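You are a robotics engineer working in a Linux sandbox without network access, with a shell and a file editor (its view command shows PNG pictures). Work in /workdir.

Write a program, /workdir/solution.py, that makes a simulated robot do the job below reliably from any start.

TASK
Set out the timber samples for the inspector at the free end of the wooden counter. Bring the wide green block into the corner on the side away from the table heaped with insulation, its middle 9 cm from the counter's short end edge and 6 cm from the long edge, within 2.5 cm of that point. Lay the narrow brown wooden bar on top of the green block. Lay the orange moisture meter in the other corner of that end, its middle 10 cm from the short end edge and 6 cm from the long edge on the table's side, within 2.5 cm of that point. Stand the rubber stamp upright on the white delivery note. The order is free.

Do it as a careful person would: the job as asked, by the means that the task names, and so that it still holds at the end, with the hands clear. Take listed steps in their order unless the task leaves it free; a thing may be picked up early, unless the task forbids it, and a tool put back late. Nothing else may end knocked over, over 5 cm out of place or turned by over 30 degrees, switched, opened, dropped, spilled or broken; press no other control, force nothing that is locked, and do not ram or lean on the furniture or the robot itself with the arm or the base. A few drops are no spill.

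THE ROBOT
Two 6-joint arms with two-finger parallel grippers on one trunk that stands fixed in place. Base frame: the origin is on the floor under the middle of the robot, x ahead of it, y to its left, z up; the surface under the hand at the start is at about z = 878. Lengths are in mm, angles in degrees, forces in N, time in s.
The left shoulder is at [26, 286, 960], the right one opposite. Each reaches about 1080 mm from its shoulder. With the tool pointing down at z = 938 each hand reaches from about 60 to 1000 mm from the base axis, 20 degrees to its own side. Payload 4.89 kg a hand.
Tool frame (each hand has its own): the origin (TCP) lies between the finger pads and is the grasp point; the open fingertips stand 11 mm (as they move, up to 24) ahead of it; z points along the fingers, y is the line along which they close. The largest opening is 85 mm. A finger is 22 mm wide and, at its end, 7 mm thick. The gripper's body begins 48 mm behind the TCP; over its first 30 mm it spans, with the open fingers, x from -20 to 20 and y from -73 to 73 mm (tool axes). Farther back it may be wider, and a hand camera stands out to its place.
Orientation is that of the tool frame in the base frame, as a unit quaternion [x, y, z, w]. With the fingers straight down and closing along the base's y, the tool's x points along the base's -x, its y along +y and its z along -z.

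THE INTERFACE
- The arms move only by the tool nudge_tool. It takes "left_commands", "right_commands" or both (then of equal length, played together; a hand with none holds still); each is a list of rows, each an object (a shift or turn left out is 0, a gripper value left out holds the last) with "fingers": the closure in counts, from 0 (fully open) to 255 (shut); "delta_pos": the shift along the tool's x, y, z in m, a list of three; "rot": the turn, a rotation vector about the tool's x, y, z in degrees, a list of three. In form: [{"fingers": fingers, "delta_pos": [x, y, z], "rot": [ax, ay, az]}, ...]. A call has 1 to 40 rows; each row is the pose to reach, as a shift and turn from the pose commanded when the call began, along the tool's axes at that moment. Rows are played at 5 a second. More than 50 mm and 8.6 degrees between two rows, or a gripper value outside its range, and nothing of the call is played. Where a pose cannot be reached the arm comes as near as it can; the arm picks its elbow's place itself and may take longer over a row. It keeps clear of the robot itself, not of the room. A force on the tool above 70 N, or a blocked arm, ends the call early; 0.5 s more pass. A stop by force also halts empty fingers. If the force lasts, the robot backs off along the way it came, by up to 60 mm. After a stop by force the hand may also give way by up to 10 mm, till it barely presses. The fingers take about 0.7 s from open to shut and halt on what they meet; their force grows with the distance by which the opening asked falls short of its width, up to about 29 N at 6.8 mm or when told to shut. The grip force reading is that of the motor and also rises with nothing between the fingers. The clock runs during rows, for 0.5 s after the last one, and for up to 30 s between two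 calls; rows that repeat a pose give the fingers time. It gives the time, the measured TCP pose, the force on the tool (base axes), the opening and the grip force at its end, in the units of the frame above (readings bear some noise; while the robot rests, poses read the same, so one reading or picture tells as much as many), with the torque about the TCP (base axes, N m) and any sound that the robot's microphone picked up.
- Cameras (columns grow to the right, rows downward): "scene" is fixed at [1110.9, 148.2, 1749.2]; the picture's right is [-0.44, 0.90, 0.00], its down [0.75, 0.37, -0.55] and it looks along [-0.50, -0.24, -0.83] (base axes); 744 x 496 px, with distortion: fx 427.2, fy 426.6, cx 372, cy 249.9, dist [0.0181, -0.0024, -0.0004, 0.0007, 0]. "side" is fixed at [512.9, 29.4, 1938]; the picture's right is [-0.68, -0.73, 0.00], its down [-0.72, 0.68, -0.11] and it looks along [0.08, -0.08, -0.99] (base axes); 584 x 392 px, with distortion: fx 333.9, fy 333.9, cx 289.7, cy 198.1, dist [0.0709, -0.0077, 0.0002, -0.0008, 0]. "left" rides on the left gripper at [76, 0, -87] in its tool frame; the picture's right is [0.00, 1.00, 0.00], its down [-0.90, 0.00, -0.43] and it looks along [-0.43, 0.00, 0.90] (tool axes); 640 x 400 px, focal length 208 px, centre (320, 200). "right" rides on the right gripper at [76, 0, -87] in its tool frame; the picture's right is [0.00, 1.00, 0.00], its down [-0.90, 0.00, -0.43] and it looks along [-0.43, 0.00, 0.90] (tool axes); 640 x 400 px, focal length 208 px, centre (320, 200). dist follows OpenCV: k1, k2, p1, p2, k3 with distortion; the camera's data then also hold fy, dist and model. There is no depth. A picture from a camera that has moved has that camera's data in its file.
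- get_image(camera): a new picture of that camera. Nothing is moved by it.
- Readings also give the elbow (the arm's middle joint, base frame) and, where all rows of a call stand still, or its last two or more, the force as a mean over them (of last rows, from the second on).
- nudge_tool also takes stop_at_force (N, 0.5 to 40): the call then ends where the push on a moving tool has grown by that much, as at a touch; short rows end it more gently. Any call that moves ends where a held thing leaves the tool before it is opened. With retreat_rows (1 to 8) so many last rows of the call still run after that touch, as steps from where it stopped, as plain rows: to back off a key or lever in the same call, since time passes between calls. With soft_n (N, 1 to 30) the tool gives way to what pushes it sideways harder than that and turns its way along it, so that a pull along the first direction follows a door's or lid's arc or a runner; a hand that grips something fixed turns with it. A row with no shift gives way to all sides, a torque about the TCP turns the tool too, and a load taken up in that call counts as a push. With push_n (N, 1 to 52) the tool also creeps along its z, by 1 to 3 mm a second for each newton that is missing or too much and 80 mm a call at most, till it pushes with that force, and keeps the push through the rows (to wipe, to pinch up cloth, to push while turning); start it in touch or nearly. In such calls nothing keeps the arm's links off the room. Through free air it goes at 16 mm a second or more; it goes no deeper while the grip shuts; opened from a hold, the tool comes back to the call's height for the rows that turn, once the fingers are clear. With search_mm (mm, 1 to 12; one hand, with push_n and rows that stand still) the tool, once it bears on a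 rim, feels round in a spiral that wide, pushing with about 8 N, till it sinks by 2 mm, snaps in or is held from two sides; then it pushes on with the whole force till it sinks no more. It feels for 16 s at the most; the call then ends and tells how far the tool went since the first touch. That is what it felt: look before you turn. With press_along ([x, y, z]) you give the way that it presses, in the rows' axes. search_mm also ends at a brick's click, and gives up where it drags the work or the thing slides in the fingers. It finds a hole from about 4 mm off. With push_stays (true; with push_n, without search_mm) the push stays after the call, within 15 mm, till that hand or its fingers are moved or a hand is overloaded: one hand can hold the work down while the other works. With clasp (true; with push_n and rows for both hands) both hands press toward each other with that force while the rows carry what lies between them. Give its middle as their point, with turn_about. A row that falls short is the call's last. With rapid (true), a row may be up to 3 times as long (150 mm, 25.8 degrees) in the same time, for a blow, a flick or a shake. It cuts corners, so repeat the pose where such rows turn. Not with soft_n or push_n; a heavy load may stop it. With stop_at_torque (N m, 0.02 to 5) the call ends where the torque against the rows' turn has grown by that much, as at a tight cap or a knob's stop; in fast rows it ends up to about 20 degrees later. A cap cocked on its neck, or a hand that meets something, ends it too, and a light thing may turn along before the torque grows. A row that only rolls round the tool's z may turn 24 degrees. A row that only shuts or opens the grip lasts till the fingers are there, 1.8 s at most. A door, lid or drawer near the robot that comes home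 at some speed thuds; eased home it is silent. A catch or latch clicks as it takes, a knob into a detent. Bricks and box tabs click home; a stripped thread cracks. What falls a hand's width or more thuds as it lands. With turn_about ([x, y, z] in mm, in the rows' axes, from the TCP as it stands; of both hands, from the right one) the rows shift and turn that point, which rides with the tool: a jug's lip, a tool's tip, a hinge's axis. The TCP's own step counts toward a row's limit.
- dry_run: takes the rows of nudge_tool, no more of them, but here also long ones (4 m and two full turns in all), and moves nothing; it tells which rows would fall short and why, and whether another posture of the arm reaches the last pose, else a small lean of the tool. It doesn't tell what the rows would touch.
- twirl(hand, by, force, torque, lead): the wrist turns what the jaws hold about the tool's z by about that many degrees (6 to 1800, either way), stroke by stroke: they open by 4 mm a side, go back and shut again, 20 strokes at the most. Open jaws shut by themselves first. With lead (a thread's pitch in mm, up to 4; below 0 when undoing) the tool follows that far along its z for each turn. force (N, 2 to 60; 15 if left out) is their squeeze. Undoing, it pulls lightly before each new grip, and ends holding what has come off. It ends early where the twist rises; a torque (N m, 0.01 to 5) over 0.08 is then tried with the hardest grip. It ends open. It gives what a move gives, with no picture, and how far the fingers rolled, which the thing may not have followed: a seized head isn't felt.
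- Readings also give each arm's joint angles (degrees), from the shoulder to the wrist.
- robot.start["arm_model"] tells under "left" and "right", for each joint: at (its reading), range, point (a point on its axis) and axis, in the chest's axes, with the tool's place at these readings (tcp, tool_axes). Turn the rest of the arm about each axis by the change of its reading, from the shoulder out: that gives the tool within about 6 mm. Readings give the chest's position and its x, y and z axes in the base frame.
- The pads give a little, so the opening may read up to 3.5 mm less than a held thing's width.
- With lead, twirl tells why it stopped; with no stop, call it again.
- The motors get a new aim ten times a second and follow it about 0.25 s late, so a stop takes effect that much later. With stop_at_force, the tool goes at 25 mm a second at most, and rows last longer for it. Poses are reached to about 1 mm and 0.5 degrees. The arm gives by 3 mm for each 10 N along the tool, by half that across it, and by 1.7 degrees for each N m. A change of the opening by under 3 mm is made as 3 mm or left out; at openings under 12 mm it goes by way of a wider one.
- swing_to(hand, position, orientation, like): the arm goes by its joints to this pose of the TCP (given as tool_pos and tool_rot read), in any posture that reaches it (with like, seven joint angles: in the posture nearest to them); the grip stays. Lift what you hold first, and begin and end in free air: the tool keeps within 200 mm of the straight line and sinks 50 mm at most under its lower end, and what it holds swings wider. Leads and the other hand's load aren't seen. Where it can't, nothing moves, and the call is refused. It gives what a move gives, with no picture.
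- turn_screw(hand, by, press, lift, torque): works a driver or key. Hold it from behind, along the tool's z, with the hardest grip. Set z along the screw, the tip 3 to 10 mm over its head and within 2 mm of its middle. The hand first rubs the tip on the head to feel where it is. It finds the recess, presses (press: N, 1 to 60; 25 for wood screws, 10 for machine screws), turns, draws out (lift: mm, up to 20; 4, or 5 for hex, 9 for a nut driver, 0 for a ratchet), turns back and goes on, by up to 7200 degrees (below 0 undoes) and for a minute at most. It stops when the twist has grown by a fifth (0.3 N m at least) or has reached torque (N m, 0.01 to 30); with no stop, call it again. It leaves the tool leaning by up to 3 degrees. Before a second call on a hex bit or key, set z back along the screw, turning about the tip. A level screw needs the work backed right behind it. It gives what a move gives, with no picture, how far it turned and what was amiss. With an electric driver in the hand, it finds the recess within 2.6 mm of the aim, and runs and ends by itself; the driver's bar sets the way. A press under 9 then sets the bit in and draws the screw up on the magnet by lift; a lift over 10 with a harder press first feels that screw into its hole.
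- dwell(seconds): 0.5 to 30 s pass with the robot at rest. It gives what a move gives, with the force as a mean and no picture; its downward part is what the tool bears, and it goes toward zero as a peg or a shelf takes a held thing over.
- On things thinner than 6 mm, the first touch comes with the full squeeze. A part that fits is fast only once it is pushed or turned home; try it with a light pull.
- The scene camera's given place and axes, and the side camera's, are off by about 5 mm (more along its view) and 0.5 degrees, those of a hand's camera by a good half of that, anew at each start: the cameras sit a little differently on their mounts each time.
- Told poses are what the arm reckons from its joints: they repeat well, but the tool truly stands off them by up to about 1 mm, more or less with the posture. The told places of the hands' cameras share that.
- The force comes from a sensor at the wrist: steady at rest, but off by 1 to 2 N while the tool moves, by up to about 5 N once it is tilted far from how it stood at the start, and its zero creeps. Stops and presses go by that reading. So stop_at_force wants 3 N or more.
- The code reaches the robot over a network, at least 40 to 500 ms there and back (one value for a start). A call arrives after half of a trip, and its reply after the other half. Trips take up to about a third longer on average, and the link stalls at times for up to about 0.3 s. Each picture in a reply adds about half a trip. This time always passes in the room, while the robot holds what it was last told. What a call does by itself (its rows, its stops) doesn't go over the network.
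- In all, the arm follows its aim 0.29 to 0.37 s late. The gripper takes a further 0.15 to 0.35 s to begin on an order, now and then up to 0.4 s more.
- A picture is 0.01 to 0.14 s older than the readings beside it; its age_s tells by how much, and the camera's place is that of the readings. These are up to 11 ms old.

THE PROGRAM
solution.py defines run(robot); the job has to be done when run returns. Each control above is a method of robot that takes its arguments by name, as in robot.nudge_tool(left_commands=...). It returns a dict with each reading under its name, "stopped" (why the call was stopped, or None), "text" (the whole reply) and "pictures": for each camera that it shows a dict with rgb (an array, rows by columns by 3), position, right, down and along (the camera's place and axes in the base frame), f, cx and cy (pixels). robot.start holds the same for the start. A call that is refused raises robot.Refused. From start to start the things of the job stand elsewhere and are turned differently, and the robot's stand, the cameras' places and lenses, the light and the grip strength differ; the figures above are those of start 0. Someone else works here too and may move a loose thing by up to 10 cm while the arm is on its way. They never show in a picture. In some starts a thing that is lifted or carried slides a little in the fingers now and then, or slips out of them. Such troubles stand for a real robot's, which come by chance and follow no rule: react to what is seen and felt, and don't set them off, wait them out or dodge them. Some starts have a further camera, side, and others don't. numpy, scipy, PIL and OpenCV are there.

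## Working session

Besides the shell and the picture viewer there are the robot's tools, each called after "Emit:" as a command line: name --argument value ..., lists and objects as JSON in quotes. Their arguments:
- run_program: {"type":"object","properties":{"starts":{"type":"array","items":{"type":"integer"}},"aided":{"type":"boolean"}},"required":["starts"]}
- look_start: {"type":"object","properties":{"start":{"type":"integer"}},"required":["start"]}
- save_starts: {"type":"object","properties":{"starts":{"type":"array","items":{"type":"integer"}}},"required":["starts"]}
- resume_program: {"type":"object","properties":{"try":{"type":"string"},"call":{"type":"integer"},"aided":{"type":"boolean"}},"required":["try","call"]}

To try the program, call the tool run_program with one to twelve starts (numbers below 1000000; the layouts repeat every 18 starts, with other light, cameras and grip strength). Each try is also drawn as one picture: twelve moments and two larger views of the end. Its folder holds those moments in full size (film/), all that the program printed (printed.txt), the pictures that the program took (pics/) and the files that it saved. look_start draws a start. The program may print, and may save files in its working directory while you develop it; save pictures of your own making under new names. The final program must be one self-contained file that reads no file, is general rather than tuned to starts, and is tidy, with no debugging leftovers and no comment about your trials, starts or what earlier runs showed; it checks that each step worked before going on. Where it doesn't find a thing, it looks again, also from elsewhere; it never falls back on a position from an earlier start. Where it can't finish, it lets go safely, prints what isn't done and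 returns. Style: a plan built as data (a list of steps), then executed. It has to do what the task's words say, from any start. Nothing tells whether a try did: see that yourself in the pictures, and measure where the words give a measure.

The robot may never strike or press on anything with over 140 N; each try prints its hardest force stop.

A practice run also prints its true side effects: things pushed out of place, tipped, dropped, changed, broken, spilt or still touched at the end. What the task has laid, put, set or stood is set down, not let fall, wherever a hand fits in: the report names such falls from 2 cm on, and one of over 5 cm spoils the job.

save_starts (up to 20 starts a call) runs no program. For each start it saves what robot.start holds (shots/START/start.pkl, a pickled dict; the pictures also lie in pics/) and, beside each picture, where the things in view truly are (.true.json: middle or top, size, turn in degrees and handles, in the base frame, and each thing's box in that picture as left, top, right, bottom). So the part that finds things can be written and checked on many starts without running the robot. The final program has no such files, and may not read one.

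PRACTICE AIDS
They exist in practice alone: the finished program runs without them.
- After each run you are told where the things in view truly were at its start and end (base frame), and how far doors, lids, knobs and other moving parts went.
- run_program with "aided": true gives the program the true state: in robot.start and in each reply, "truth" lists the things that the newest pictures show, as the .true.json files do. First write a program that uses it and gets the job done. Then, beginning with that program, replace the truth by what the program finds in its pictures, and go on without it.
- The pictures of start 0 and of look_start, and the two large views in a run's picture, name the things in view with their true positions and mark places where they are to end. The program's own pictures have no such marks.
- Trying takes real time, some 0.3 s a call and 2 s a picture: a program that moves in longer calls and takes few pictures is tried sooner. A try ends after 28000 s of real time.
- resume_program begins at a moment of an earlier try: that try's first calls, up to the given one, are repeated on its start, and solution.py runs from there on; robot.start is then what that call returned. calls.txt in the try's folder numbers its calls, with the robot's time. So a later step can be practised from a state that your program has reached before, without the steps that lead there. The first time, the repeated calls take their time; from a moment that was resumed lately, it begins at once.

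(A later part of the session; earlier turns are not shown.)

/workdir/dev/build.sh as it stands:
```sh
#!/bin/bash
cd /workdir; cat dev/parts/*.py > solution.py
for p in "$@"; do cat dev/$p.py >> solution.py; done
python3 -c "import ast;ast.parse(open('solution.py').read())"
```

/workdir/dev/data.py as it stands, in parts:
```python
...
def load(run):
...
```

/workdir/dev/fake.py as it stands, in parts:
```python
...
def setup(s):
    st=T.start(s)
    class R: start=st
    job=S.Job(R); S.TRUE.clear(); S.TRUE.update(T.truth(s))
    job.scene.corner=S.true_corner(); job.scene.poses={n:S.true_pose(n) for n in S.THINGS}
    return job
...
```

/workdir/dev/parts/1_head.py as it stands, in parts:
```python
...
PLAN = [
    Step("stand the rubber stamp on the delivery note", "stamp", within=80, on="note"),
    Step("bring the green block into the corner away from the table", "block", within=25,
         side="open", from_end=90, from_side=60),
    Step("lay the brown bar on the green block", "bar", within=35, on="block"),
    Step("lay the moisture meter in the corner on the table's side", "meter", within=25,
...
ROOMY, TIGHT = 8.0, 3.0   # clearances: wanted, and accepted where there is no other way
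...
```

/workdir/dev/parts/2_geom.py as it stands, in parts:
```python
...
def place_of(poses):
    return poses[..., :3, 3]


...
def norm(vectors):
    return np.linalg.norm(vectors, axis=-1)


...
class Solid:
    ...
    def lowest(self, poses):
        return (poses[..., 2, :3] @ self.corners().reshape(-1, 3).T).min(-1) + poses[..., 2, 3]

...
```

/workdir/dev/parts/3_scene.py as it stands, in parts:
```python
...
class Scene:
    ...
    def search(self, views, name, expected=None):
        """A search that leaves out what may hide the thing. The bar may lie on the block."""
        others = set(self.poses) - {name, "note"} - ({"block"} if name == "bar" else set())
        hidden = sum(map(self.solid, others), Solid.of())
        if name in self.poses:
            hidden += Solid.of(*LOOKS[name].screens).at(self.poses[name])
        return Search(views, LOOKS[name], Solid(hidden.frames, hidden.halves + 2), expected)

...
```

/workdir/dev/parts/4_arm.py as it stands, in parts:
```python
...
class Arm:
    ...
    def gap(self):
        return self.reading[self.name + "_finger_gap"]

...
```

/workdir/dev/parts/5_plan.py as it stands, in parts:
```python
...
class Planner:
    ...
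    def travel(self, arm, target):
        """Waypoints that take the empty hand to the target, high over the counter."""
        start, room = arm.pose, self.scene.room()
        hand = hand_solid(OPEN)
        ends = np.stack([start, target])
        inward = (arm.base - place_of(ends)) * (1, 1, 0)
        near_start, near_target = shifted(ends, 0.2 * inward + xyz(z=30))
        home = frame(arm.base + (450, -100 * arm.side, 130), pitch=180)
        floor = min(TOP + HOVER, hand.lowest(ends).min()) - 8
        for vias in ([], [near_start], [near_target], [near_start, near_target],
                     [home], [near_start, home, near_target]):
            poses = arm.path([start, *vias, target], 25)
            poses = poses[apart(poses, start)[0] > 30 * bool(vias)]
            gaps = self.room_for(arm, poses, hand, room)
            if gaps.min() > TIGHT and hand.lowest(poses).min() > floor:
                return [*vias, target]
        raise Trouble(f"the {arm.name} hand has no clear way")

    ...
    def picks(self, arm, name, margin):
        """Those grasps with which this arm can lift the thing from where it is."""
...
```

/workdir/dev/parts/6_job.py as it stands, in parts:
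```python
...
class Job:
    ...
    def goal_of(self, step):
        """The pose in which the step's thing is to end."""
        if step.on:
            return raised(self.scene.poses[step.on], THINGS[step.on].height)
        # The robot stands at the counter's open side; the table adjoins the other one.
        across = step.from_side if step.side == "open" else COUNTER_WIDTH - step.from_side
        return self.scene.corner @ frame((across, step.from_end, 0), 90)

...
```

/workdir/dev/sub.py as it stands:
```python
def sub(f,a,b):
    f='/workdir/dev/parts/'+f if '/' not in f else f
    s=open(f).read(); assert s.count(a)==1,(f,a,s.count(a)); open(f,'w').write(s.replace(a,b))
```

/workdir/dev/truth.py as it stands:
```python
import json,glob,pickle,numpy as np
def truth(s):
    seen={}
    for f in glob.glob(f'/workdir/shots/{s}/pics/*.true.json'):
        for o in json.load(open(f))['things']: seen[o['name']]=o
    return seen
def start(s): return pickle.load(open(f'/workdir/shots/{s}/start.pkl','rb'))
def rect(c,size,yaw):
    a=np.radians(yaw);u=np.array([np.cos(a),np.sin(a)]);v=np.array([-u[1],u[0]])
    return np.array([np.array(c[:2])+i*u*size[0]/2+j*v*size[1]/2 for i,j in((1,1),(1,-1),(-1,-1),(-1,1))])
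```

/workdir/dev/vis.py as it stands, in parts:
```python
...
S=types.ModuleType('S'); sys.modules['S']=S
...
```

```bash
cd /workdir && cat dev/showlog.py; python3 - <<'E'
import json
L=json.load(open('runs/012_start4/log.json'))
for e in L[181:202]:
    t=[o for o in (e['truth']['things'] if isinstance(e['truth'],dict) else e['truth'] or []) if o['name']=='moisture meter']
    print(e['n'],e['call'],e['t'],e['pos'],e['gap'],e['F'],e.get('move',''),[s[1] for s in e.get('sag',[])],[(o['centre'],o['yaw']) for o in t])
E
ls runs/012_start4/pics | sed -n '/^18[3-9]\|^19/p' | grep png
```

```text
import json,sys,numpy as np
N={"treated block": "block", "rough cleat": "bar", "moisture meter": "meter", "rubber stamp": "stamp","delivery note":"note"}
L=json.load(open(sys.argv[1]+'/log.json')); a,b=int(sys.argv[2]),int(sys.argv[3])
for e in L[a-1:b]:
    t=e['truth'] or []; t=t['things'] if isinstance(t,dict) else t
    tr={N[o['name']]:([round(v) for v in o['centre']],round(o.get('yaw',0))) for o in t if o['name'] in N and (len(sys.argv)<5 or N[o['name']] in sys.argv[4:])}
    print(e['n'],e['call'][:5],e['hand'][0],e['t'],e['pos'],'gap',e['gap'],'F',e['F'],{k[:6]:v for k,v in e['opt'].items() if k!='press_along'},(e['stopped'] or '')[:50],tr or '')
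182 nudge_tool 266.6 [953.6, -83.3, 1002.1] 85.2 [-1.3, -1.9, -0.7]  [] [([1007.0, -18.0, 892.0], 0.0)]
183 get_image None None None None ['carry meter right gap 85.0 from [1002, -22, 911] yaw 78 tilt 40 roll -13 n=5 zmax 926 -> [1011, -250, 878] yaw 75 (0.2s)'] [] [([1007.0, -18.0, 892.0], 0.0)]
184 nudge_tool 270.3 [965.9, -67.3, 979.6] 85.2 [-1.3, -1.9, -0.8]  [] [([1007.0, -18.0, 892.0], 0.0)]
185 get_image None None None None  [] [([1007.0, -18.0, 892.0], 0.0)]
186 nudge_tool 273.0 [977.1, -53.2, 956.9] 85.2 [-1.0, -2.2, -0.5]  [] [([1007.0, -18.0, 892.0], 0.0)]
187 get_image None None None None  [] [([1007.0, -18.0, 892.0], 0.0)]
188 nudge_tool 275.8 [990.6, -37.1, 934.3] 85.2 [-1.5, -2.2, -0.4]  [] [([1007.0, -18.0, 892.0], 0.0)]
189 get_image None None None None  [] [([1007.0, -18.0, 892.0], 0.0)]
190 nudge_tool 278.6 [1002.3, -22.4, 911.2] 85.2 [-1.7, -1.9, -0.9]  [] [([1007.0, -18.0, 892.0], 0.0)]
191 get_image None None None None  [] [([1007.0, -18.0, 892.0], 0.0)]
192 nudge_tool 281.1 [1001.8, -22.2, 913.7] 62.4 [-1.9, -2.1, 1.8]  [] [([1008.0, -17.0, 892.0], -7.0)]
193 get_image None None None None  [] [([1008.0, -17.0, 892.0], -7.0)]
194 nudge_tool 283.1 [1002.6, -22.9, 923.5] 60.9 [-1.3, -1.8, -2.9]  [] [([1008.0, -19.0, 901.0], -10.0)]
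195 get_image None None None None  [0] [([1008.0, -19.0, 901.0], -10.0)]
196 nudge_tool 285.4 [1002.7, -61.3, 930.3] 0.0 [-1.5, -0.7, 3.4]  [] [([1043.0, -50.0, 892.0], -19.0)]
197 nudge_tool 288.4 [1002.7, -61.6, 929.9] 85.2 [-1.3, -1.8, -0.7]  [] [([1043.0, -50.0, 892.0], -19.0)]
198 nudge_tool 290.5 [966.8, -111.3, 1002.4] 85.2 [-1.4, -1.6, -0.8]  [] [([1043.0, -50.0, 892.0], -19.0)]
199 get_image None None None None  [] [([1043.0, -50.0, 892.0], -19.0)]
200 nudge_tool 294.5 [851.3, -239.8, 1189.7] 85.2 [-0.3, -0.1, -0.4]  [] [([1043.0, -50.0, 892.0], -19.0)]
201 get_image None None None None  [] [([1043.0, -50.0, 892.0], -19.0)]
202 nudge_tool 297.4 [527.7, -220.4, 1201.4] 85.2 [0.1, -0.4, 0.3]  [] [([1043.0, -50.0, 892.0], -19.0)]
188_left.png
190_left.png
193_left.png
195_left.png
198_left.png
```

View /workdir/runs/012_start4/film.png

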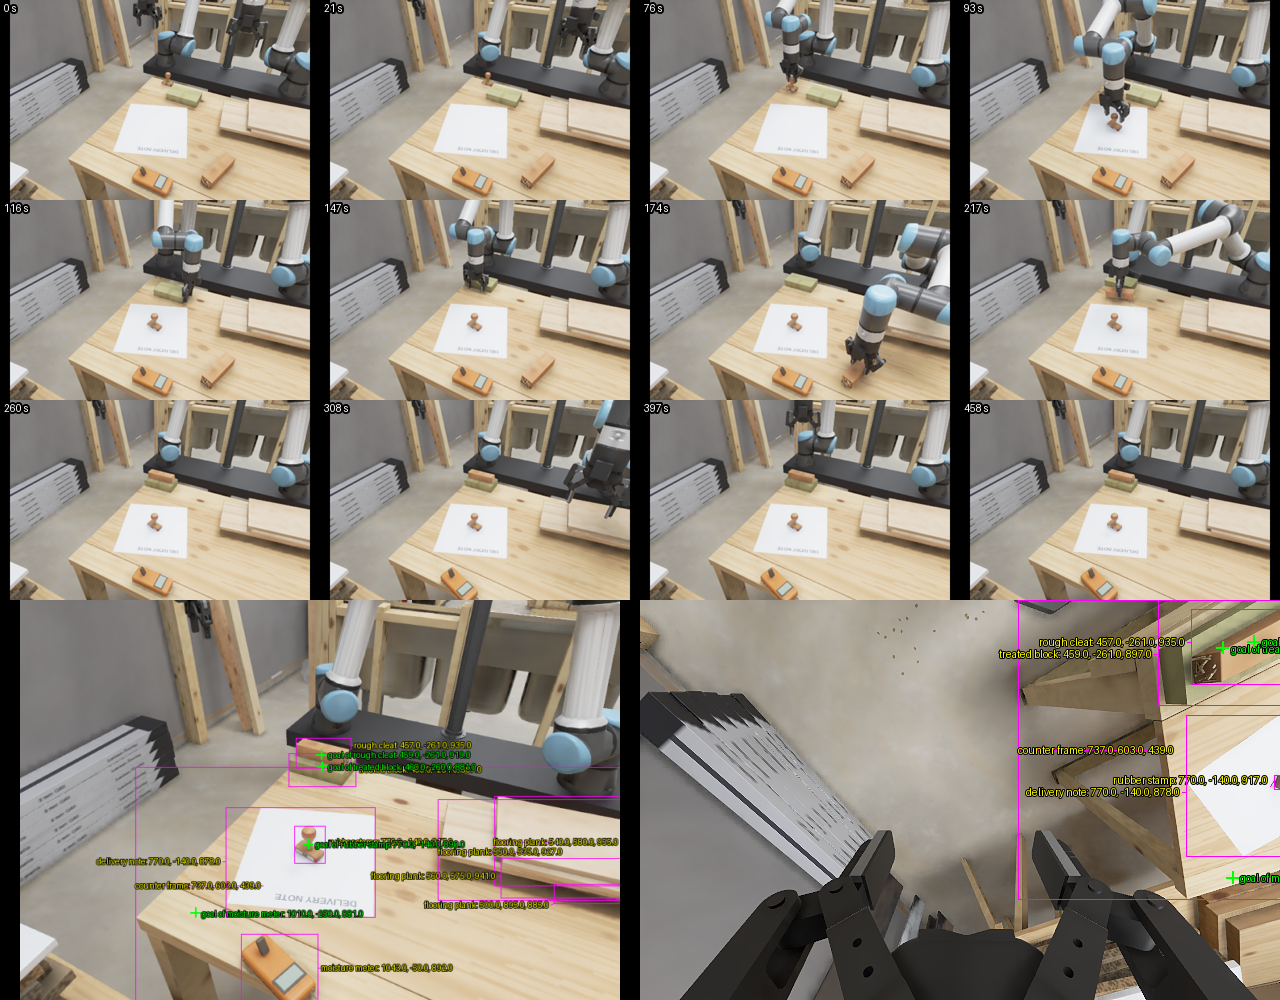

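```bash
cd /workdir && python3 - <<'E'
import json,glob,re
rows=[]
for r in sorted(glob.glob('runs/00[5-9]_*')+glob.glob('runs/01*')):
    try: L=json.load(open(r+'/log.json')); P=open(r+'/printed.txt').read()
    except Exception: continue
    ms=[(int(m[1]),m[2]) for m in re.finditer(r'#(\d+) (carry meter \w+ gap.*)',P)]+[(e['n'],m) for e in L for m in e.get('move',[]) if 'carry meter' in m]
    for n,m in ms:
        t,ro=map(int,re.search(r'tilt (-?\d+) roll (-?\d+)',m).groups())
        gaps=[];out=''
        for e in L[n:n+90]:
            if e['gap'] is None: continue
            if e['gap']<70: gaps.append(e['gap'])
            elif gaps: break
        if gaps: rows.append((abs(ro),t,r[5:],n,gaps[:3],len(gaps),'OUT' if min(gaps)<40 else ''))
for x in sorted(rows):
    if x[0] or x[-1]: print(*x)
print(sum(x[0]==0 for x in rows),'unrolled; first gaps',sorted(x[4][0] for x in rows if x[0]==0)[::6])
E
cat > /tmp/t.py <<'E'
from fake import *
for s in range(18):
    j=setup(s); p=j.scene.poses['meter']; g=j.goal_of(S.PLAN[3]); print(s,S.place_of(p)[:2],S.place_of(g)[:2],[round(float(S.norm((S.place_of(q)-a.base)[:2]))) for q in(p,g) for a in j.arms],[round(float(j.planner.picks(a,'meter',8)[2].min(initial=999))) for a in j.arms])
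print([a.base for a in j.arms])
E
dev/py /tmp/t.py
```

```text
5 30 011_start15 83 [57.6, 57.6, 57.6] 13 
5 38 006_start23 76 [61.1, 60.1, 60.1] 4 
9 9 006_start31 95 [58.4, 58.4, 58.4] 4 
9 9 011_start13 180 [58.8, 58.8, 0.0] 3 OUT
9 9 011_start13 196 [58.5, 58.5, 58.5] 4 OUT
9 39 006_start24 87 [61.6, 60.8, 60.5] 4 
9 39 008_start6 135 [61.2, 60.8, 60.8] 11 
13 13 006_start32 94 [58.8, 58.8, 58.1] 4 
13 13 011_start14 181 [59.2, 59.2, 59.2] 11 
13 40 008_start4 157 [62.4, 60.9, 60.9] 9 
13 40 008_start5 133 [62.4, 61.6, 61.6] 10 
13 40 012_start4 183 [62.4, 60.9, 0.0] 3 OUT
53 unrolled; first gaps [55.9, 55.9, 55.9, 55.9, 55.9, 56.0, 56.1, 56.1, 56.1]
0 [968. 109.] [ 963.5 -150.5] [960, 1051, 1069, 943] [66, 999]
1 [811. 114.] [ 963.5 -300.5] [811, 921, 1156, 911] [15, 32]
2 [846. 119.] [863.5 -99.5] [842, 953, 957, 865] [15, 48]
3 [901. 172.] [ 913.5 -100.5] [877, 1028, 1000, 911] [24, 135]
4 [1007.  -18.] [1013.5 -250.5] [1043, 1029, 1166, 968] [156, 156]
5 [983.  19.] [ 963.5 -250.5] [1006, 1022, 1125, 919] [107, 145]
6 [1027.  241.] [1013.5 -250.5] [983, 1171, 1166, 968] [108, 999]
7 [927. 499.] [ 913.5 -150.5] [871, 1264, 1026, 895] [15, 999]
8 [709. 218.] [ 913.5 -150.5] [680, 910, 1027, 895] [15, 23]
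9 [911. 274.] [ 963.5 -100.5] [863, 1098, 1042, 958] [999, 999]
10 [888. 220.] [ 963.5 -150.5] [852, 1047, 1069, 943] [15, 155]
11 [890. 528.] [863.5 -99.5] [837, 1260, 957, 865] [14, 999]
12 [883. 314.] [ 963.5 -250.5] [830, 1103, 1125, 919] [15, 999]
13 [971. 300.] [ 963.5 -200.5] [919, 1161, 1096, 930] [60, 999]
14 [990. 383.] [ 963.5 -200.5] [931, 1229, 1096, 930] [80, 999]
15 [841. 169.] [ 913.5 -200.5] [820, 978, 1055, 881] [15, 71]
16 [805. 175.] [ 913.5 -300.5] [784, 954, 1117, 862] [15, 32]
17 [705. 415.] [913.5 -99.5] [645, 1055, 999, 912] [15, 999]
[array([ 60. , 420. , 960.1]), array([  60. , -420. ,  960.1])]
```

```bash
cd /workdir && cat > /tmp/e.py <<'E'
from sub import sub
sub('5_plan.py','if gaps.min() > TIGHT and hand.lowest(poses).min() > floor:','if (gaps > TIGHT).all() and (hand.lowest(poses) > floor).all():')
E
dev/py /tmp/e.py && time DETAIL=1 dev/py dev/fake.py 0 | sort -n | sed 's/c:stamp:. //; s/c:bar:. *//'
```

```text
0 0 OK   p:block:r c:meter:l[t38 >[810,210]] c:meter:r[t30 >[964,-150]]
1 0 OK   d:block:r[t0 >[470,-100]] p:block:r p:block:r (bar?0s) c:meter:r[t22 >[964,-300]] d:bar:r[t0 >[731,76]] 
2 0 OK   d:block:l[t0 >[310,93]] p:block:r c:meter:l[t30 >[864,-100]]
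3 0 OK   d:block:l[t0 >[482,198]] p:block:l d:block:l[t0 >[360,89]] p:block:r c:meter:l[t38 >[914,-100]]
4 0 OK   p:block:r p:block:r (meter?0s) d:meter:l[t42 >[937,22]] c:meter:l[t45 >[816,110]] c:meter:r[t30 >[1014,-250]]
5 0 OK   p:block:r p:block:r (meter?0s) d:meter:l[t30 >[943,19]] c:meter:l[t45 >[900,64]] c:meter:r[t22 >[964,-250]]
6 0 OK   d:block:l[t0 >[461,-54]] p:block:r (meter?0s) d:meter:l[t30 >[937,241]] c:meter:l[t30 >[860,110]] c:meter:r[t30 >[1014,-250]]
7 0 OK   d:block:l[t0 >[361,40]] p:block:r c:meter:l[t0 >[716,254]] c:meter:r[t22 >[914,-150]]
8 0 OK   d:block:l[t0 >[408,47]] p:block:r p:block:r (bar?2s) c:meter:r[t22 >[914,-150]] 
9 0 OK   p:block:l p:block:r c:meter:l[t45 >[964,-100]]
10 0 OK   d:block:l[t0 >[411,45]] p:block:r (bar?0s) c:meter:l[t0 >[496,74]] c:meter:r[t30 >[964,-150]] d:bar:l[t0 >[705,193]] p:bar:l 
11 0 OK   d:block:l[t0 >[310,89]] p:block:r c:meter:l[t22 >[864,-100]]
12 0 OK   d:block:r[t0 >[410,-260]] (bar?0s) c:meter:l[t0 >[810,110]] c:meter:r[t12 >[964,-250]] d:bar:l[t0 >[735,189]] 
13 0 OK   d:block:l[t0 >[411,-2]] p:block:r c:meter:l[t22 >[810,160]] c:meter:r[t22 >[964,-200]]
14 0 OK   d:block:l[t0 >[411,-8]] p:block:r c:meter:l[t30 >[810,160]] c:meter:r[t22 >[964,-200]]
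15 0 OK   d:block:l[t0 >[361,-4]] p:block:r c:meter:l[t0 >[760,160]] c:meter:r[t12 >[914,-200]]
16 0 OK   d:block:l[t0 >[361,-109]] p:block:r c:meter:r[t22 >[914,-300]]
17 0 OK   d:block:l[t0 >[360,93]] p:block:r (bar?0s) c:meter:l[t38 >[914,-100]] d:bar:l[t0 >[647,216]] 
real	1m7.217s
user	1m44.441s
sys	0m1.139s
```

```bash
cd /workdir && dev/build.sh log
```

```text
(no output)
```

Emit:
run_program --starts '[4,5,6,13]' --aided true

```text
start 4: the program ran to its end; ended at 528 s after 364 calls; force stops 0; side effects: none; picture: runs/013_start4/film.png
truly, at the start (base frame, mm): moisture meter middle [1007.0, -18.0, 892.0], turned 0.0 degrees; counter frame middle [737.0, 603.0, 439.0], turned -90.0 degrees; rubber stamp middle [433.0, -233.0, 917.0], turned 87.0 degrees; delivery note middle [770.0, -140.0, 878.0], its own corners [[581.0, -60.0, 878.0], [677.0, -323.0, 878.0], [959.0, -220.0, 878.0], [863.0, 43.0, 878.0]], 100% lying open; treated block middle [521.0, -102.0, 897.0], turned -90.0 degrees; rough cleat middle [872.0, 160.0, 897.0], turned -21.0 degrees
truly, at the end (base frame, mm): moisture meter middle [1014.0, -249.0, 892.0], turned 150.0 degrees; counter frame middle [737.0, 603.0, 439.0], turned -90.0 degrees; rubber stamp middle [770.0, -140.0, 917.0], turned 92.0 degrees; delivery note middle [770.0, -140.0, 878.0], its own corners [[581.0, -60.0, 878.0], [677.0, -323.0, 878.0], [959.0, -220.0, 878.0], [863.0, 43.0, 878.0]], 100% lying open; treated block middle [459.0, -261.0, 897.0], turned -90.0 degrees; rough cleat middle [458.0, -259.0, 935.0], turned 90.0 degrees; flooring plank middle [540.0, 580.0, 955.0], turned -83.0 degrees; flooring plank middle [560.0, 575.0, 941.0], turned -85.0 degrees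; flooring plank middle [550.0, 535.0, 927.0], turned -83.0 degrees; flooring plank middle [500.0, 895.0, 885.0], turned -87.0 degrees
truly, parts that move: moisture meter power switch turns from 0 (shut) to 50 (open) degrees: -0 at the start, -0 to -0 on the way, -0 at the end
#16 carry stamp r
Moving the stamp: it slides in the jaws; looking again.
#46 carry stamp r
#73 push block r
#92 push block r
#108 carry bar l
#176 drag meter l
Moving the meter: something is not where it was expected; looking again.
#195 drag meter l
Moving the meter: something is not where it was expected; looking again.
#211 drag meter l
Moving the meter: something is not where it was expected; looking again.
#227 drag meter l
#247 carry meter l
#293 carry meter r
Moving the meter: it slides in the jaws; looking again.
#316 carry meter r
Everything was seen in its place.

start 5: the program ran to its end; ended at 398 s after 253 calls; force stops 0; side effects: none; picture: runs/013_start5/film.png
truly, at the start (base frame, mm): moisture meter middle [983.0, 19.0, 892.0], turned 0.0 degrees; counter frame middle [687.0, 603.0, 439.0], turned -90.0 degrees; rubber stamp middle [418.0, -295.0, 917.0], turned -123.0 degrees; delivery note middle [720.0, -140.0, 878.0], its own corners [[531.0, -60.0, 878.0], [627.0, -323.0, 878.0], [909.0, -220.0, 878.0], [813.0, 43.0, 878.0]], 100% lying open; treated block middle [463.0, -140.0, 897.0], turned -90.0 degrees; rough cleat middle [825.0, 125.0, 897.0], turned -40.0 degrees; flooring plank middle [490.0, 580.0, 955.0], turned -83.0 degrees; flooring plank middle [510.0, 575.0, 941.0], turned -85.0 degrees; flooring plank middle [500.0, 535.0, 927.0], turned -83.0 degrees; flooring plank middle [460.0, 880.0, 899.0], turned -87.0 degrees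; flooring plank middle [440.0, 900.0, 913.0], turned -87.0 degrees
truly, at the end (base frame, mm): moisture meter middle [964.0, -251.0, 892.0], turned 165.0 degrees; counter frame middle [687.0, 603.0, 439.0], turned -90.0 degrees; rubber stamp middle [721.0, -139.0, 917.0], turned -116.0 degrees; delivery note middle [720.0, -140.0, 878.0], its own corners [[531.0, -60.0, 878.0], [627.0, -323.0, 878.0], [909.0, -220.0, 878.0], [813.0, 43.0, 878.0]], 100% lying open; treated block middle [409.0, -260.0, 897.0], turned -90.0 degrees; rough cleat middle [409.0, -261.0, 935.0], turned -91.0 degrees; flooring plank middle [490.0, 580.0, 955.0], turned -83.0 degrees; flooring plank middle [510.0, 575.0, 941.0], turned -85.0 degrees; flooring plank middle [500.0, 535.0, 927.0], turned -83.0 degrees; flooring plank middle [440.0, 900.0, 913.0], turned -87.0 degrees; flooring plank middle [460.0, 880.0, 899.0], turned -87.0 degrees
truly, parts that move: moisture meter power switch turns from 0 (shut) to 50 (open) degrees: -0 at the start, -0 to -0 on the way, -0 at the end
#16 carry stamp r
#57 push block r
#74 push block r
#90 carry bar l
#157 drag meter l
#175 carry meter l
#210 carry meter r
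Everything was seen in its place.

start 6: the program ran to its end; ended at 419 s after 268 calls; force stops 0; side effects: none; picture: runs/013_start6/film.png
truly, at the start (base frame, mm): moisture meter middle [1027.0, 241.0, 892.0], turned 0.0 degrees; counter frame middle [737.0, 603.0, 439.0], turned -90.0 degrees; rubber stamp middle [553.0, -290.0, 917.0], turned 95.0 degrees; delivery note middle [770.0, -140.0, 878.0], its own corners [[581.0, -60.0, 878.0], [677.0, -323.0, 878.0], [959.0, -220.0, 878.0], [863.0, 43.0, 878.0]], 100% lying open; treated block middle [471.0, 45.0, 897.0], turned -90.0 degrees; rough cleat middle [858.0, 125.0, 897.0], turned 106.0 degrees; flooring plank middle [550.0, 535.0, 927.0], turned -83.0 degrees; flooring plank middle [560.0, 575.0, 941.0], turned -85.0 degrees; flooring plank middle [540.0, 580.0, 955.0], turned -83.0 degrees
truly, at the end (base frame, mm): moisture meter middle [1011.0, -252.0, 892.0], turned 150.0 degrees; counter frame middle [737.0, 603.0, 439.0], turned -90.0 degrees; rubber stamp middle [770.0, -140.0, 917.0], turned 96.0 degrees; delivery note middle [770.0, -140.0, 878.0], its own corners [[581.0, -60.0, 878.0], [677.0, -323.0, 878.0], [959.0, -220.0, 878.0], [863.0, 43.0, 878.0]], 100% lying open; treated block middle [459.0, -260.0, 897.0], turned -90.0 degrees; rough cleat middle [459.0, -262.0, 935.0], turned 90.0 degrees; flooring plank middle [540.0, 580.0, 955.0], turned -83.0 degrees; flooring plank middle [560.0, 575.0, 941.0], turned -85.0 degrees; flooring plank middle [550.0, 535.0, 927.0], turned -83.0 degrees; flooring plank middle [490.0, 900.0, 913.0], turned -87.0 degrees; flooring plank middle [510.0, 880.0, 899.0], turned -87.0 degrees
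truly, parts that move: moisture meter power switch turns from 0 (shut) to 50 (open) degrees: -0 at the start, -0 to -0 on the way, -0 at the end
#16 carry stamp r
#52 drag block l
#77 push block r
#97 carry bar l
#164 drag meter l
Moving the meter: it caught on something; looking again.
#183 carry meter l
#217 carry meter r
Everything was seen in its place.

start 13: the program ran to its end; ended at 405 s after 285 calls; force stops 0; side effects: none; picture: runs/013_start13/film.png
truly, at the start (base frame, mm): moisture meter middle [971.0, 300.0, 892.0], turned 0.0 degrees; counter frame middle [687.0, 653.0, 439.0], turned -90.0 degrees; rubber stamp middle [434.0, 47.0, 917.0], turned 166.0 degrees; delivery note middle [720.0, -90.0, 878.0], its own corners [[531.0, -10.0, 878.0], [627.0, -273.0, 878.0], [909.0, -170.0, 878.0], [813.0, 93.0, 878.0]], 100% lying open; treated block middle [446.0, 207.0, 897.0], turned -90.0 degrees; rough cleat middle [870.0, 168.0, 897.0], turned 61.0 degrees; flooring plank middle [500.0, 585.0, 927.0], turned -83.0 degrees
truly, at the end (base frame, mm): moisture meter middle [962.0, -200.0, 892.0], turned 165.0 degrees; counter frame middle [687.0, 653.0, 439.0], turned -90.0 degrees; rubber stamp middle [719.0, -89.0, 917.0], turned 170.0 degrees; delivery note middle [720.0, -90.0, 878.0], its own corners [[531.0, -10.0, 878.0], [627.0, -273.0, 878.0], [909.0, -170.0, 878.0], [813.0, 93.0, 878.0]], 100% lying open; treated block middle [407.0, -209.0, 897.0], turned -90.0 degrees; rough cleat middle [407.0, -209.0, 935.0], turned 90.0 degrees; flooring plank middle [490.0, 630.0, 955.0], turned -83.0 degrees; flooring plank middle [510.0, 625.0, 941.0], turned -85.0 degrees; flooring plank middle [500.0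, 585.0, 927.0], turned -83.0 degrees; flooring plank middle [460.0, 930.0, 899.0], turned -87.0 degrees; flooring plank middle [440.0, 950.0, 913.0], turned -87.0 degrees; flooring plank middle [450.0, 945.0, 885.0], turned -87.0 degrees
truly, parts that move: moisture meter power switch turns from 0 (shut) to 50 (open) degrees: -0 at the start, -0 to -0 on the way, -0 at the end
#16 carry stamp r
#55 drag block r
#79 drag block r
#103 push block r
#123 carry bar l
Moving the bar: it slides in the jaws; looking again.
#140 carry bar l
#201 carry meter l
#230 carry meter r
Everything was seen in its place.
```

```bash
cd /workdir; cat > dev/trace.py <<'E'
import json,sys
N={"treated block": "block", "rough cleat": "bar", "moisture meter": "meter", "rubber stamp": "stamp","delivery note":"note"}
L=json.load(open('runs/'+sys.argv[1]+'/log.json')); name=sys.argv[4]; last=None
for e in L[int(sys.argv[2])-1:int(sys.argv[3])]:
    t=e['truth'] or []; t=t['things'] if isinstance(t,dict) else t
    tr=[([round(v) for v in o['centre']],round(o.get('yaw',0))) for o in t if N.get(o['name'])==name]
    for m in e.get('move',[]): print('  ',m)
    if e['pos']: last=e; 
    if e['cam'] and last: print(e['n'],[round(v) for v in last['pos']],'g',round(last['gap']),'F',[round(v) for v in last['F']],'true',*tr,'fit',[[round(v) for v in f[2]]+[f[3]] for f in e.get('fits',[]) if f[0]==name],*[s[1] for s in e.get('sag',[])],(last['stopped'] or '')[15:50])
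E
python3 dev/trace.py 013_start4 176 247 meter; echo; python3 dev/trace.py 013_start6 164 183 meter;  echo; python3 dev/trace.py 013_start5 157 175 meter
```

```text
   drag meter left gap 0 from [990, -18, 931] yaw -180 tilt 42 roll 0 n=4 zmax 931 -> [946, 42, 878] yaw 90 (0.5s)
179 [948, -17, 976] g 0 F [0, 0, 1] true ([1007, -18, 892], 0) fit [[1006, -18, 878, 90, 0.54]] 
181 [968, -18, 950] g 0 F [0, 0, 1] true ([1007, -18, 892], 0) fit [[1005, -18, 878, 91, 0.51]] 
183 [987, -18, 931] g 0 F [2, 0, 4] true ([1009, -17, 892], 0) fit [[1008, -18, 878, 90, 0.49]] 9 (left hand): the force on the too
186 [970, -1, 931] g 0 F [5, -5, 14] true ([997, -5, 892], 0) fit [[995, -5, 878, 90, 0.51]] 
188 [948, 24, 928] g 0 F [-2, -2, 8] true ([981, 18, 906], 0) fit [[981, 21, 878, 99, 0.35]] 
192 [888, 24, 1003] g 85 F [0, 1, 1] true ([997, 18, 892], 0) fit [[996, 18, 878, 89, 0.54]] 
   drag meter left gap 0 from [986, 24, 932] yaw -31 tilt 30 roll 0 n=4 zmax 932 -> [936, 29, 878] yaw 89 (0.6s)
195 [949, 45, 1004] g 85 F [1, 1, 1] true ([997, 18, 892], 0) fit [[997, 17, 878, 90, 0.54]] 
198 [962, 38, 977] g 0 F [1, 1, 1] true ([997, 18, 892], 0) fit [[998, 17, 878, 90, 0.54]] 
200 [973, 32, 951] g 0 F [1, 1, 1] true ([997, 18, 892], 0) fit [[998, 16, 878, 89, 0.52]] 
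202 [983, 25, 932] g 0 F [1, 1, 4] true ([998, 18, 892], 0) fit [[998, 16, 878, 89, 0.49]] 8 (left hand): the force on the too
205 [966, 30, 933] g 0 F [3, -7, 21] true ([991, 19, 900], 0) fit [[996, 14, 878, 90, 0.44]] 
209 [931, 56, 1003] g 85 F [1, 1, 1] true ([997, 19, 892], 0) fit [[998, 17, 878, 90, 0.54]] 
   drag meter left gap 0 from [987, 23, 932] yaw -30 tilt 30 roll 0 n=4 zmax 932 -> [938, 17, 878] yaw 90 (0.6s)
211 [951, 44, 1003] g 85 F [1, 1, 2] true ([997, 19, 892], 0) fit [[997, 18, 878, 90, 0.54]] 
214 [963, 36, 977] g 0 F [1, 1, 1] true ([997, 19, 892], 0) fit [[997, 18, 878, 90, 0.55]] 
216 [975, 30, 952] g 0 F [1, 1, 1] true ([997, 19, 892], 0) fit [[997, 18, 878, 90, 0.53]] 
218 [985, 24, 932] g 0 F [2, 0, 3] true ([999, 18, 892], 0) fit [[997, 18, 878, 91, 0.5]] 8 (left hand): the force on the too
221 [969, 25, 934] g 0 F [6, 2, 27] true ([991, 18, 900], 0) fit [[994, 15, 878, 90, 0.44]] 
225 [933, 42, 996] g 85 F [1, 1, 1] true ([997, 18, 892], 0) fit [[997, 17, 878, 90, 0.54]] 
   drag meter left gap 0 from [986, 23, 932] yaw -30 tilt 30 roll 0 n=4 zmax 932 -> [937, 17, 878] yaw 90 (0.6s)
227 [950, 44, 1004] g 85 F [1, 1, 1] true ([997, 18, 892], 0) fit [[997, 17, 878, 90, 0.54]] 
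230 [962, 37, 978] g 0 F [1, 1, 2] true ([997, 18, 892], 0) fit [[997, 17, 878, 90, 0.54]] 
232 [974, 30, 951] g 0 F [1, 1, 1] true ([997, 18, 892], 0) fit [[997, 17, 878, 90, 0.52]] 
234 [984, 23, 932] g 0 F [1, 0, 2] true ([998, 17, 892], 0) fit [[997, 17, 878, 90, 0.5]] 8 (left hand): the force on the too
237 [968, 23, 932] g 0 F [6, 0, 23] true ([983, 16, 892], -1) fit [[982, 16, 878, 90, 0.5]] 
239 [947, 23, 932] g 0 F [8, -1, 24] true ([961, 15, 892], -3) fit [[959, 15, 878, 88, 0.5]] 
241 [926, 22, 932] g 0 F [8, 0, 22] true ([940, 16, 892], -1) fit [[939, 15, 878, 90, 0.5]] 
245 [890, 43, 1000] g 85 F [1, 0, 1] true ([936, 16, 892], -1) fit [[936, 15, 878, 89, 0.54]] 
   carry meter left gap 85.0 from [937, 34, 903] yaw -91 tilt 45 roll 0 n=6 zmax 918 -> [814, 111, 878] yaw -120 (0.1s)
247 [938, 126, 995] g 85 F [2, 1, 1] true ([936, 16, 892], -1) fit [[937, 14, 878, 90, 0.51]] 

   drag meter left gap 0 from [1016, 242, 932] yaw 0 tilt 30 roll 0 n=6 zmax 932 -> [938, 241, 878] yaw 90 (0.5s)
167 [989, 242, 978] g 0 F [1, 1, -1] true ([1027, 241, 892], 0) fit [[1028, 241, 878, 90, 0.51]] 
169 [1002, 241, 952] g 0 F [2, 1, -1] true ([1027, 241, 892], 0) fit [[1027, 241, 878, 89, 0.5]] 
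171 [1013, 241, 932] g 0 F [2, 0, 0] true ([1028, 241, 892], 0) fit [[1027, 242, 878, 89, 0.49]] 8 (left hand): the force on the too
174 [998, 241, 932] g 0 F [5, 0, 13] true ([1013, 241, 892], 1) fit [[1012, 242, 878, 91, 0.5]] 
176 [976, 242, 934] g 0 F [8, 0, 16] true ([995, 241, 896], 0) fit [[995, 243, 878, 92, 0.43]] 
181 [916, 241, 1004] g 85 F [1, 0, -1] true ([997, 241, 892], 0) fit [[998, 241, 878, 90, 0.52]] 
   carry meter left gap 85.0 from [996, 247, 904] yaw -75 tilt 38 roll 0 n=5 zmax 919 -> [904, 110, 878] yaw -150 (0.1s)
183 [977, 315, 993] g 85 F [2, 1, -3] true ([997, 241, 892], 0) fit [[997, 240, 878, 89, 0.54]] 

   drag meter left gap 0 from [973, 20, 932] yaw 0 tilt 30 roll 0 n=3 zmax 932 -> [945, 30, 878] yaw 90 (0.6s)
160 [946, 20, 978] g 0 F [-1, 0, 1] true ([983, 19, 892], 0) fit [[985, 20, 878, 89, 0.48]] 
162 [960, 20, 952] g 0 F [-1, 0, 0] true ([983, 19, 892], 0) fit [[982, 20, 878, 89, 0.5]] 
164 [971, 21, 932] g 0 F [0, 1, 4] true ([984, 20, 892], 0) fit [[983, 20, 878, 89, 0.48]] 8 (left hand): the force on the too
167 [954, 20, 932] g 0 F [3, 0, 13] true ([968, 19, 892], 1) fit [[968, 19, 878, 90, 0.48]] 
169 [933, 29, 932] g 0 F [5, -3, 14] true ([947, 27, 892], 0) fit [[946, 28, 878, 89, 0.5]] 
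173 [892, 30, 1005] g 85 F [-1, 0, 0] true ([947, 27, 892], 0) fit [[947, 28, 878, 90, 0.53]] 
   carry meter left gap 85.0 from [946, 34, 904] yaw -82 tilt 38 roll 0 n=5 zmax 919 -> [901, 65, 878] yaw -150 (0.1s)
175 [937, 102, 993] g 85 F [-2, 1, 1] true ([947, 27, 892], 0) fit [[948, 27, 878, 90, 0.54]] 
```

```bash
cd /workdir && ls dev dev/parts && wc -l dev/parts/* && cat dev/build.sh
```

```text
dev:
aided.py
build.sh
cmp.py
data.py
exp_base.py
fake.py
fault_drop.py
judge.py
lay.py
log.py
m1.png
m2.png
mont.py
parts
py
showfit.py
showlog.py
slides.py
sub.py
t_cal.py
t_cal2.py
t_dims.py
t_gone.py
t_prior.py
t_q.py
t_sag.py
t_shape.py
t_survey.py
t_track.py
trace.py
truth.py
vis.py

dev/parts:
1_head.py
2_geom.py
3_scene.py
4_arm.py
5_plan.py
6_job.py
   55 dev/parts/1_head.py
  210 dev/parts/2_geom.py
  304 dev/parts/3_scene.py
  110 dev/parts/4_arm.py
  431 dev/parts/5_plan.py
  286 dev/parts/6_job.py
 1396 total
#!/bin/bash
cd /workdir; cat dev/parts/*.py > solution.py
for p in "$@"; do cat dev/$p.py >> solution.py; done
python3 -c "import ast;ast.parse(open('solution.py').read())"
rolled meter grips slip out 3/12 (012_start4 failed: meter shot to 1043,-50) -> rolled only as last resort; drag meter by top first
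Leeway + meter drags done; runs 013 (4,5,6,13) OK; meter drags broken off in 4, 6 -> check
```

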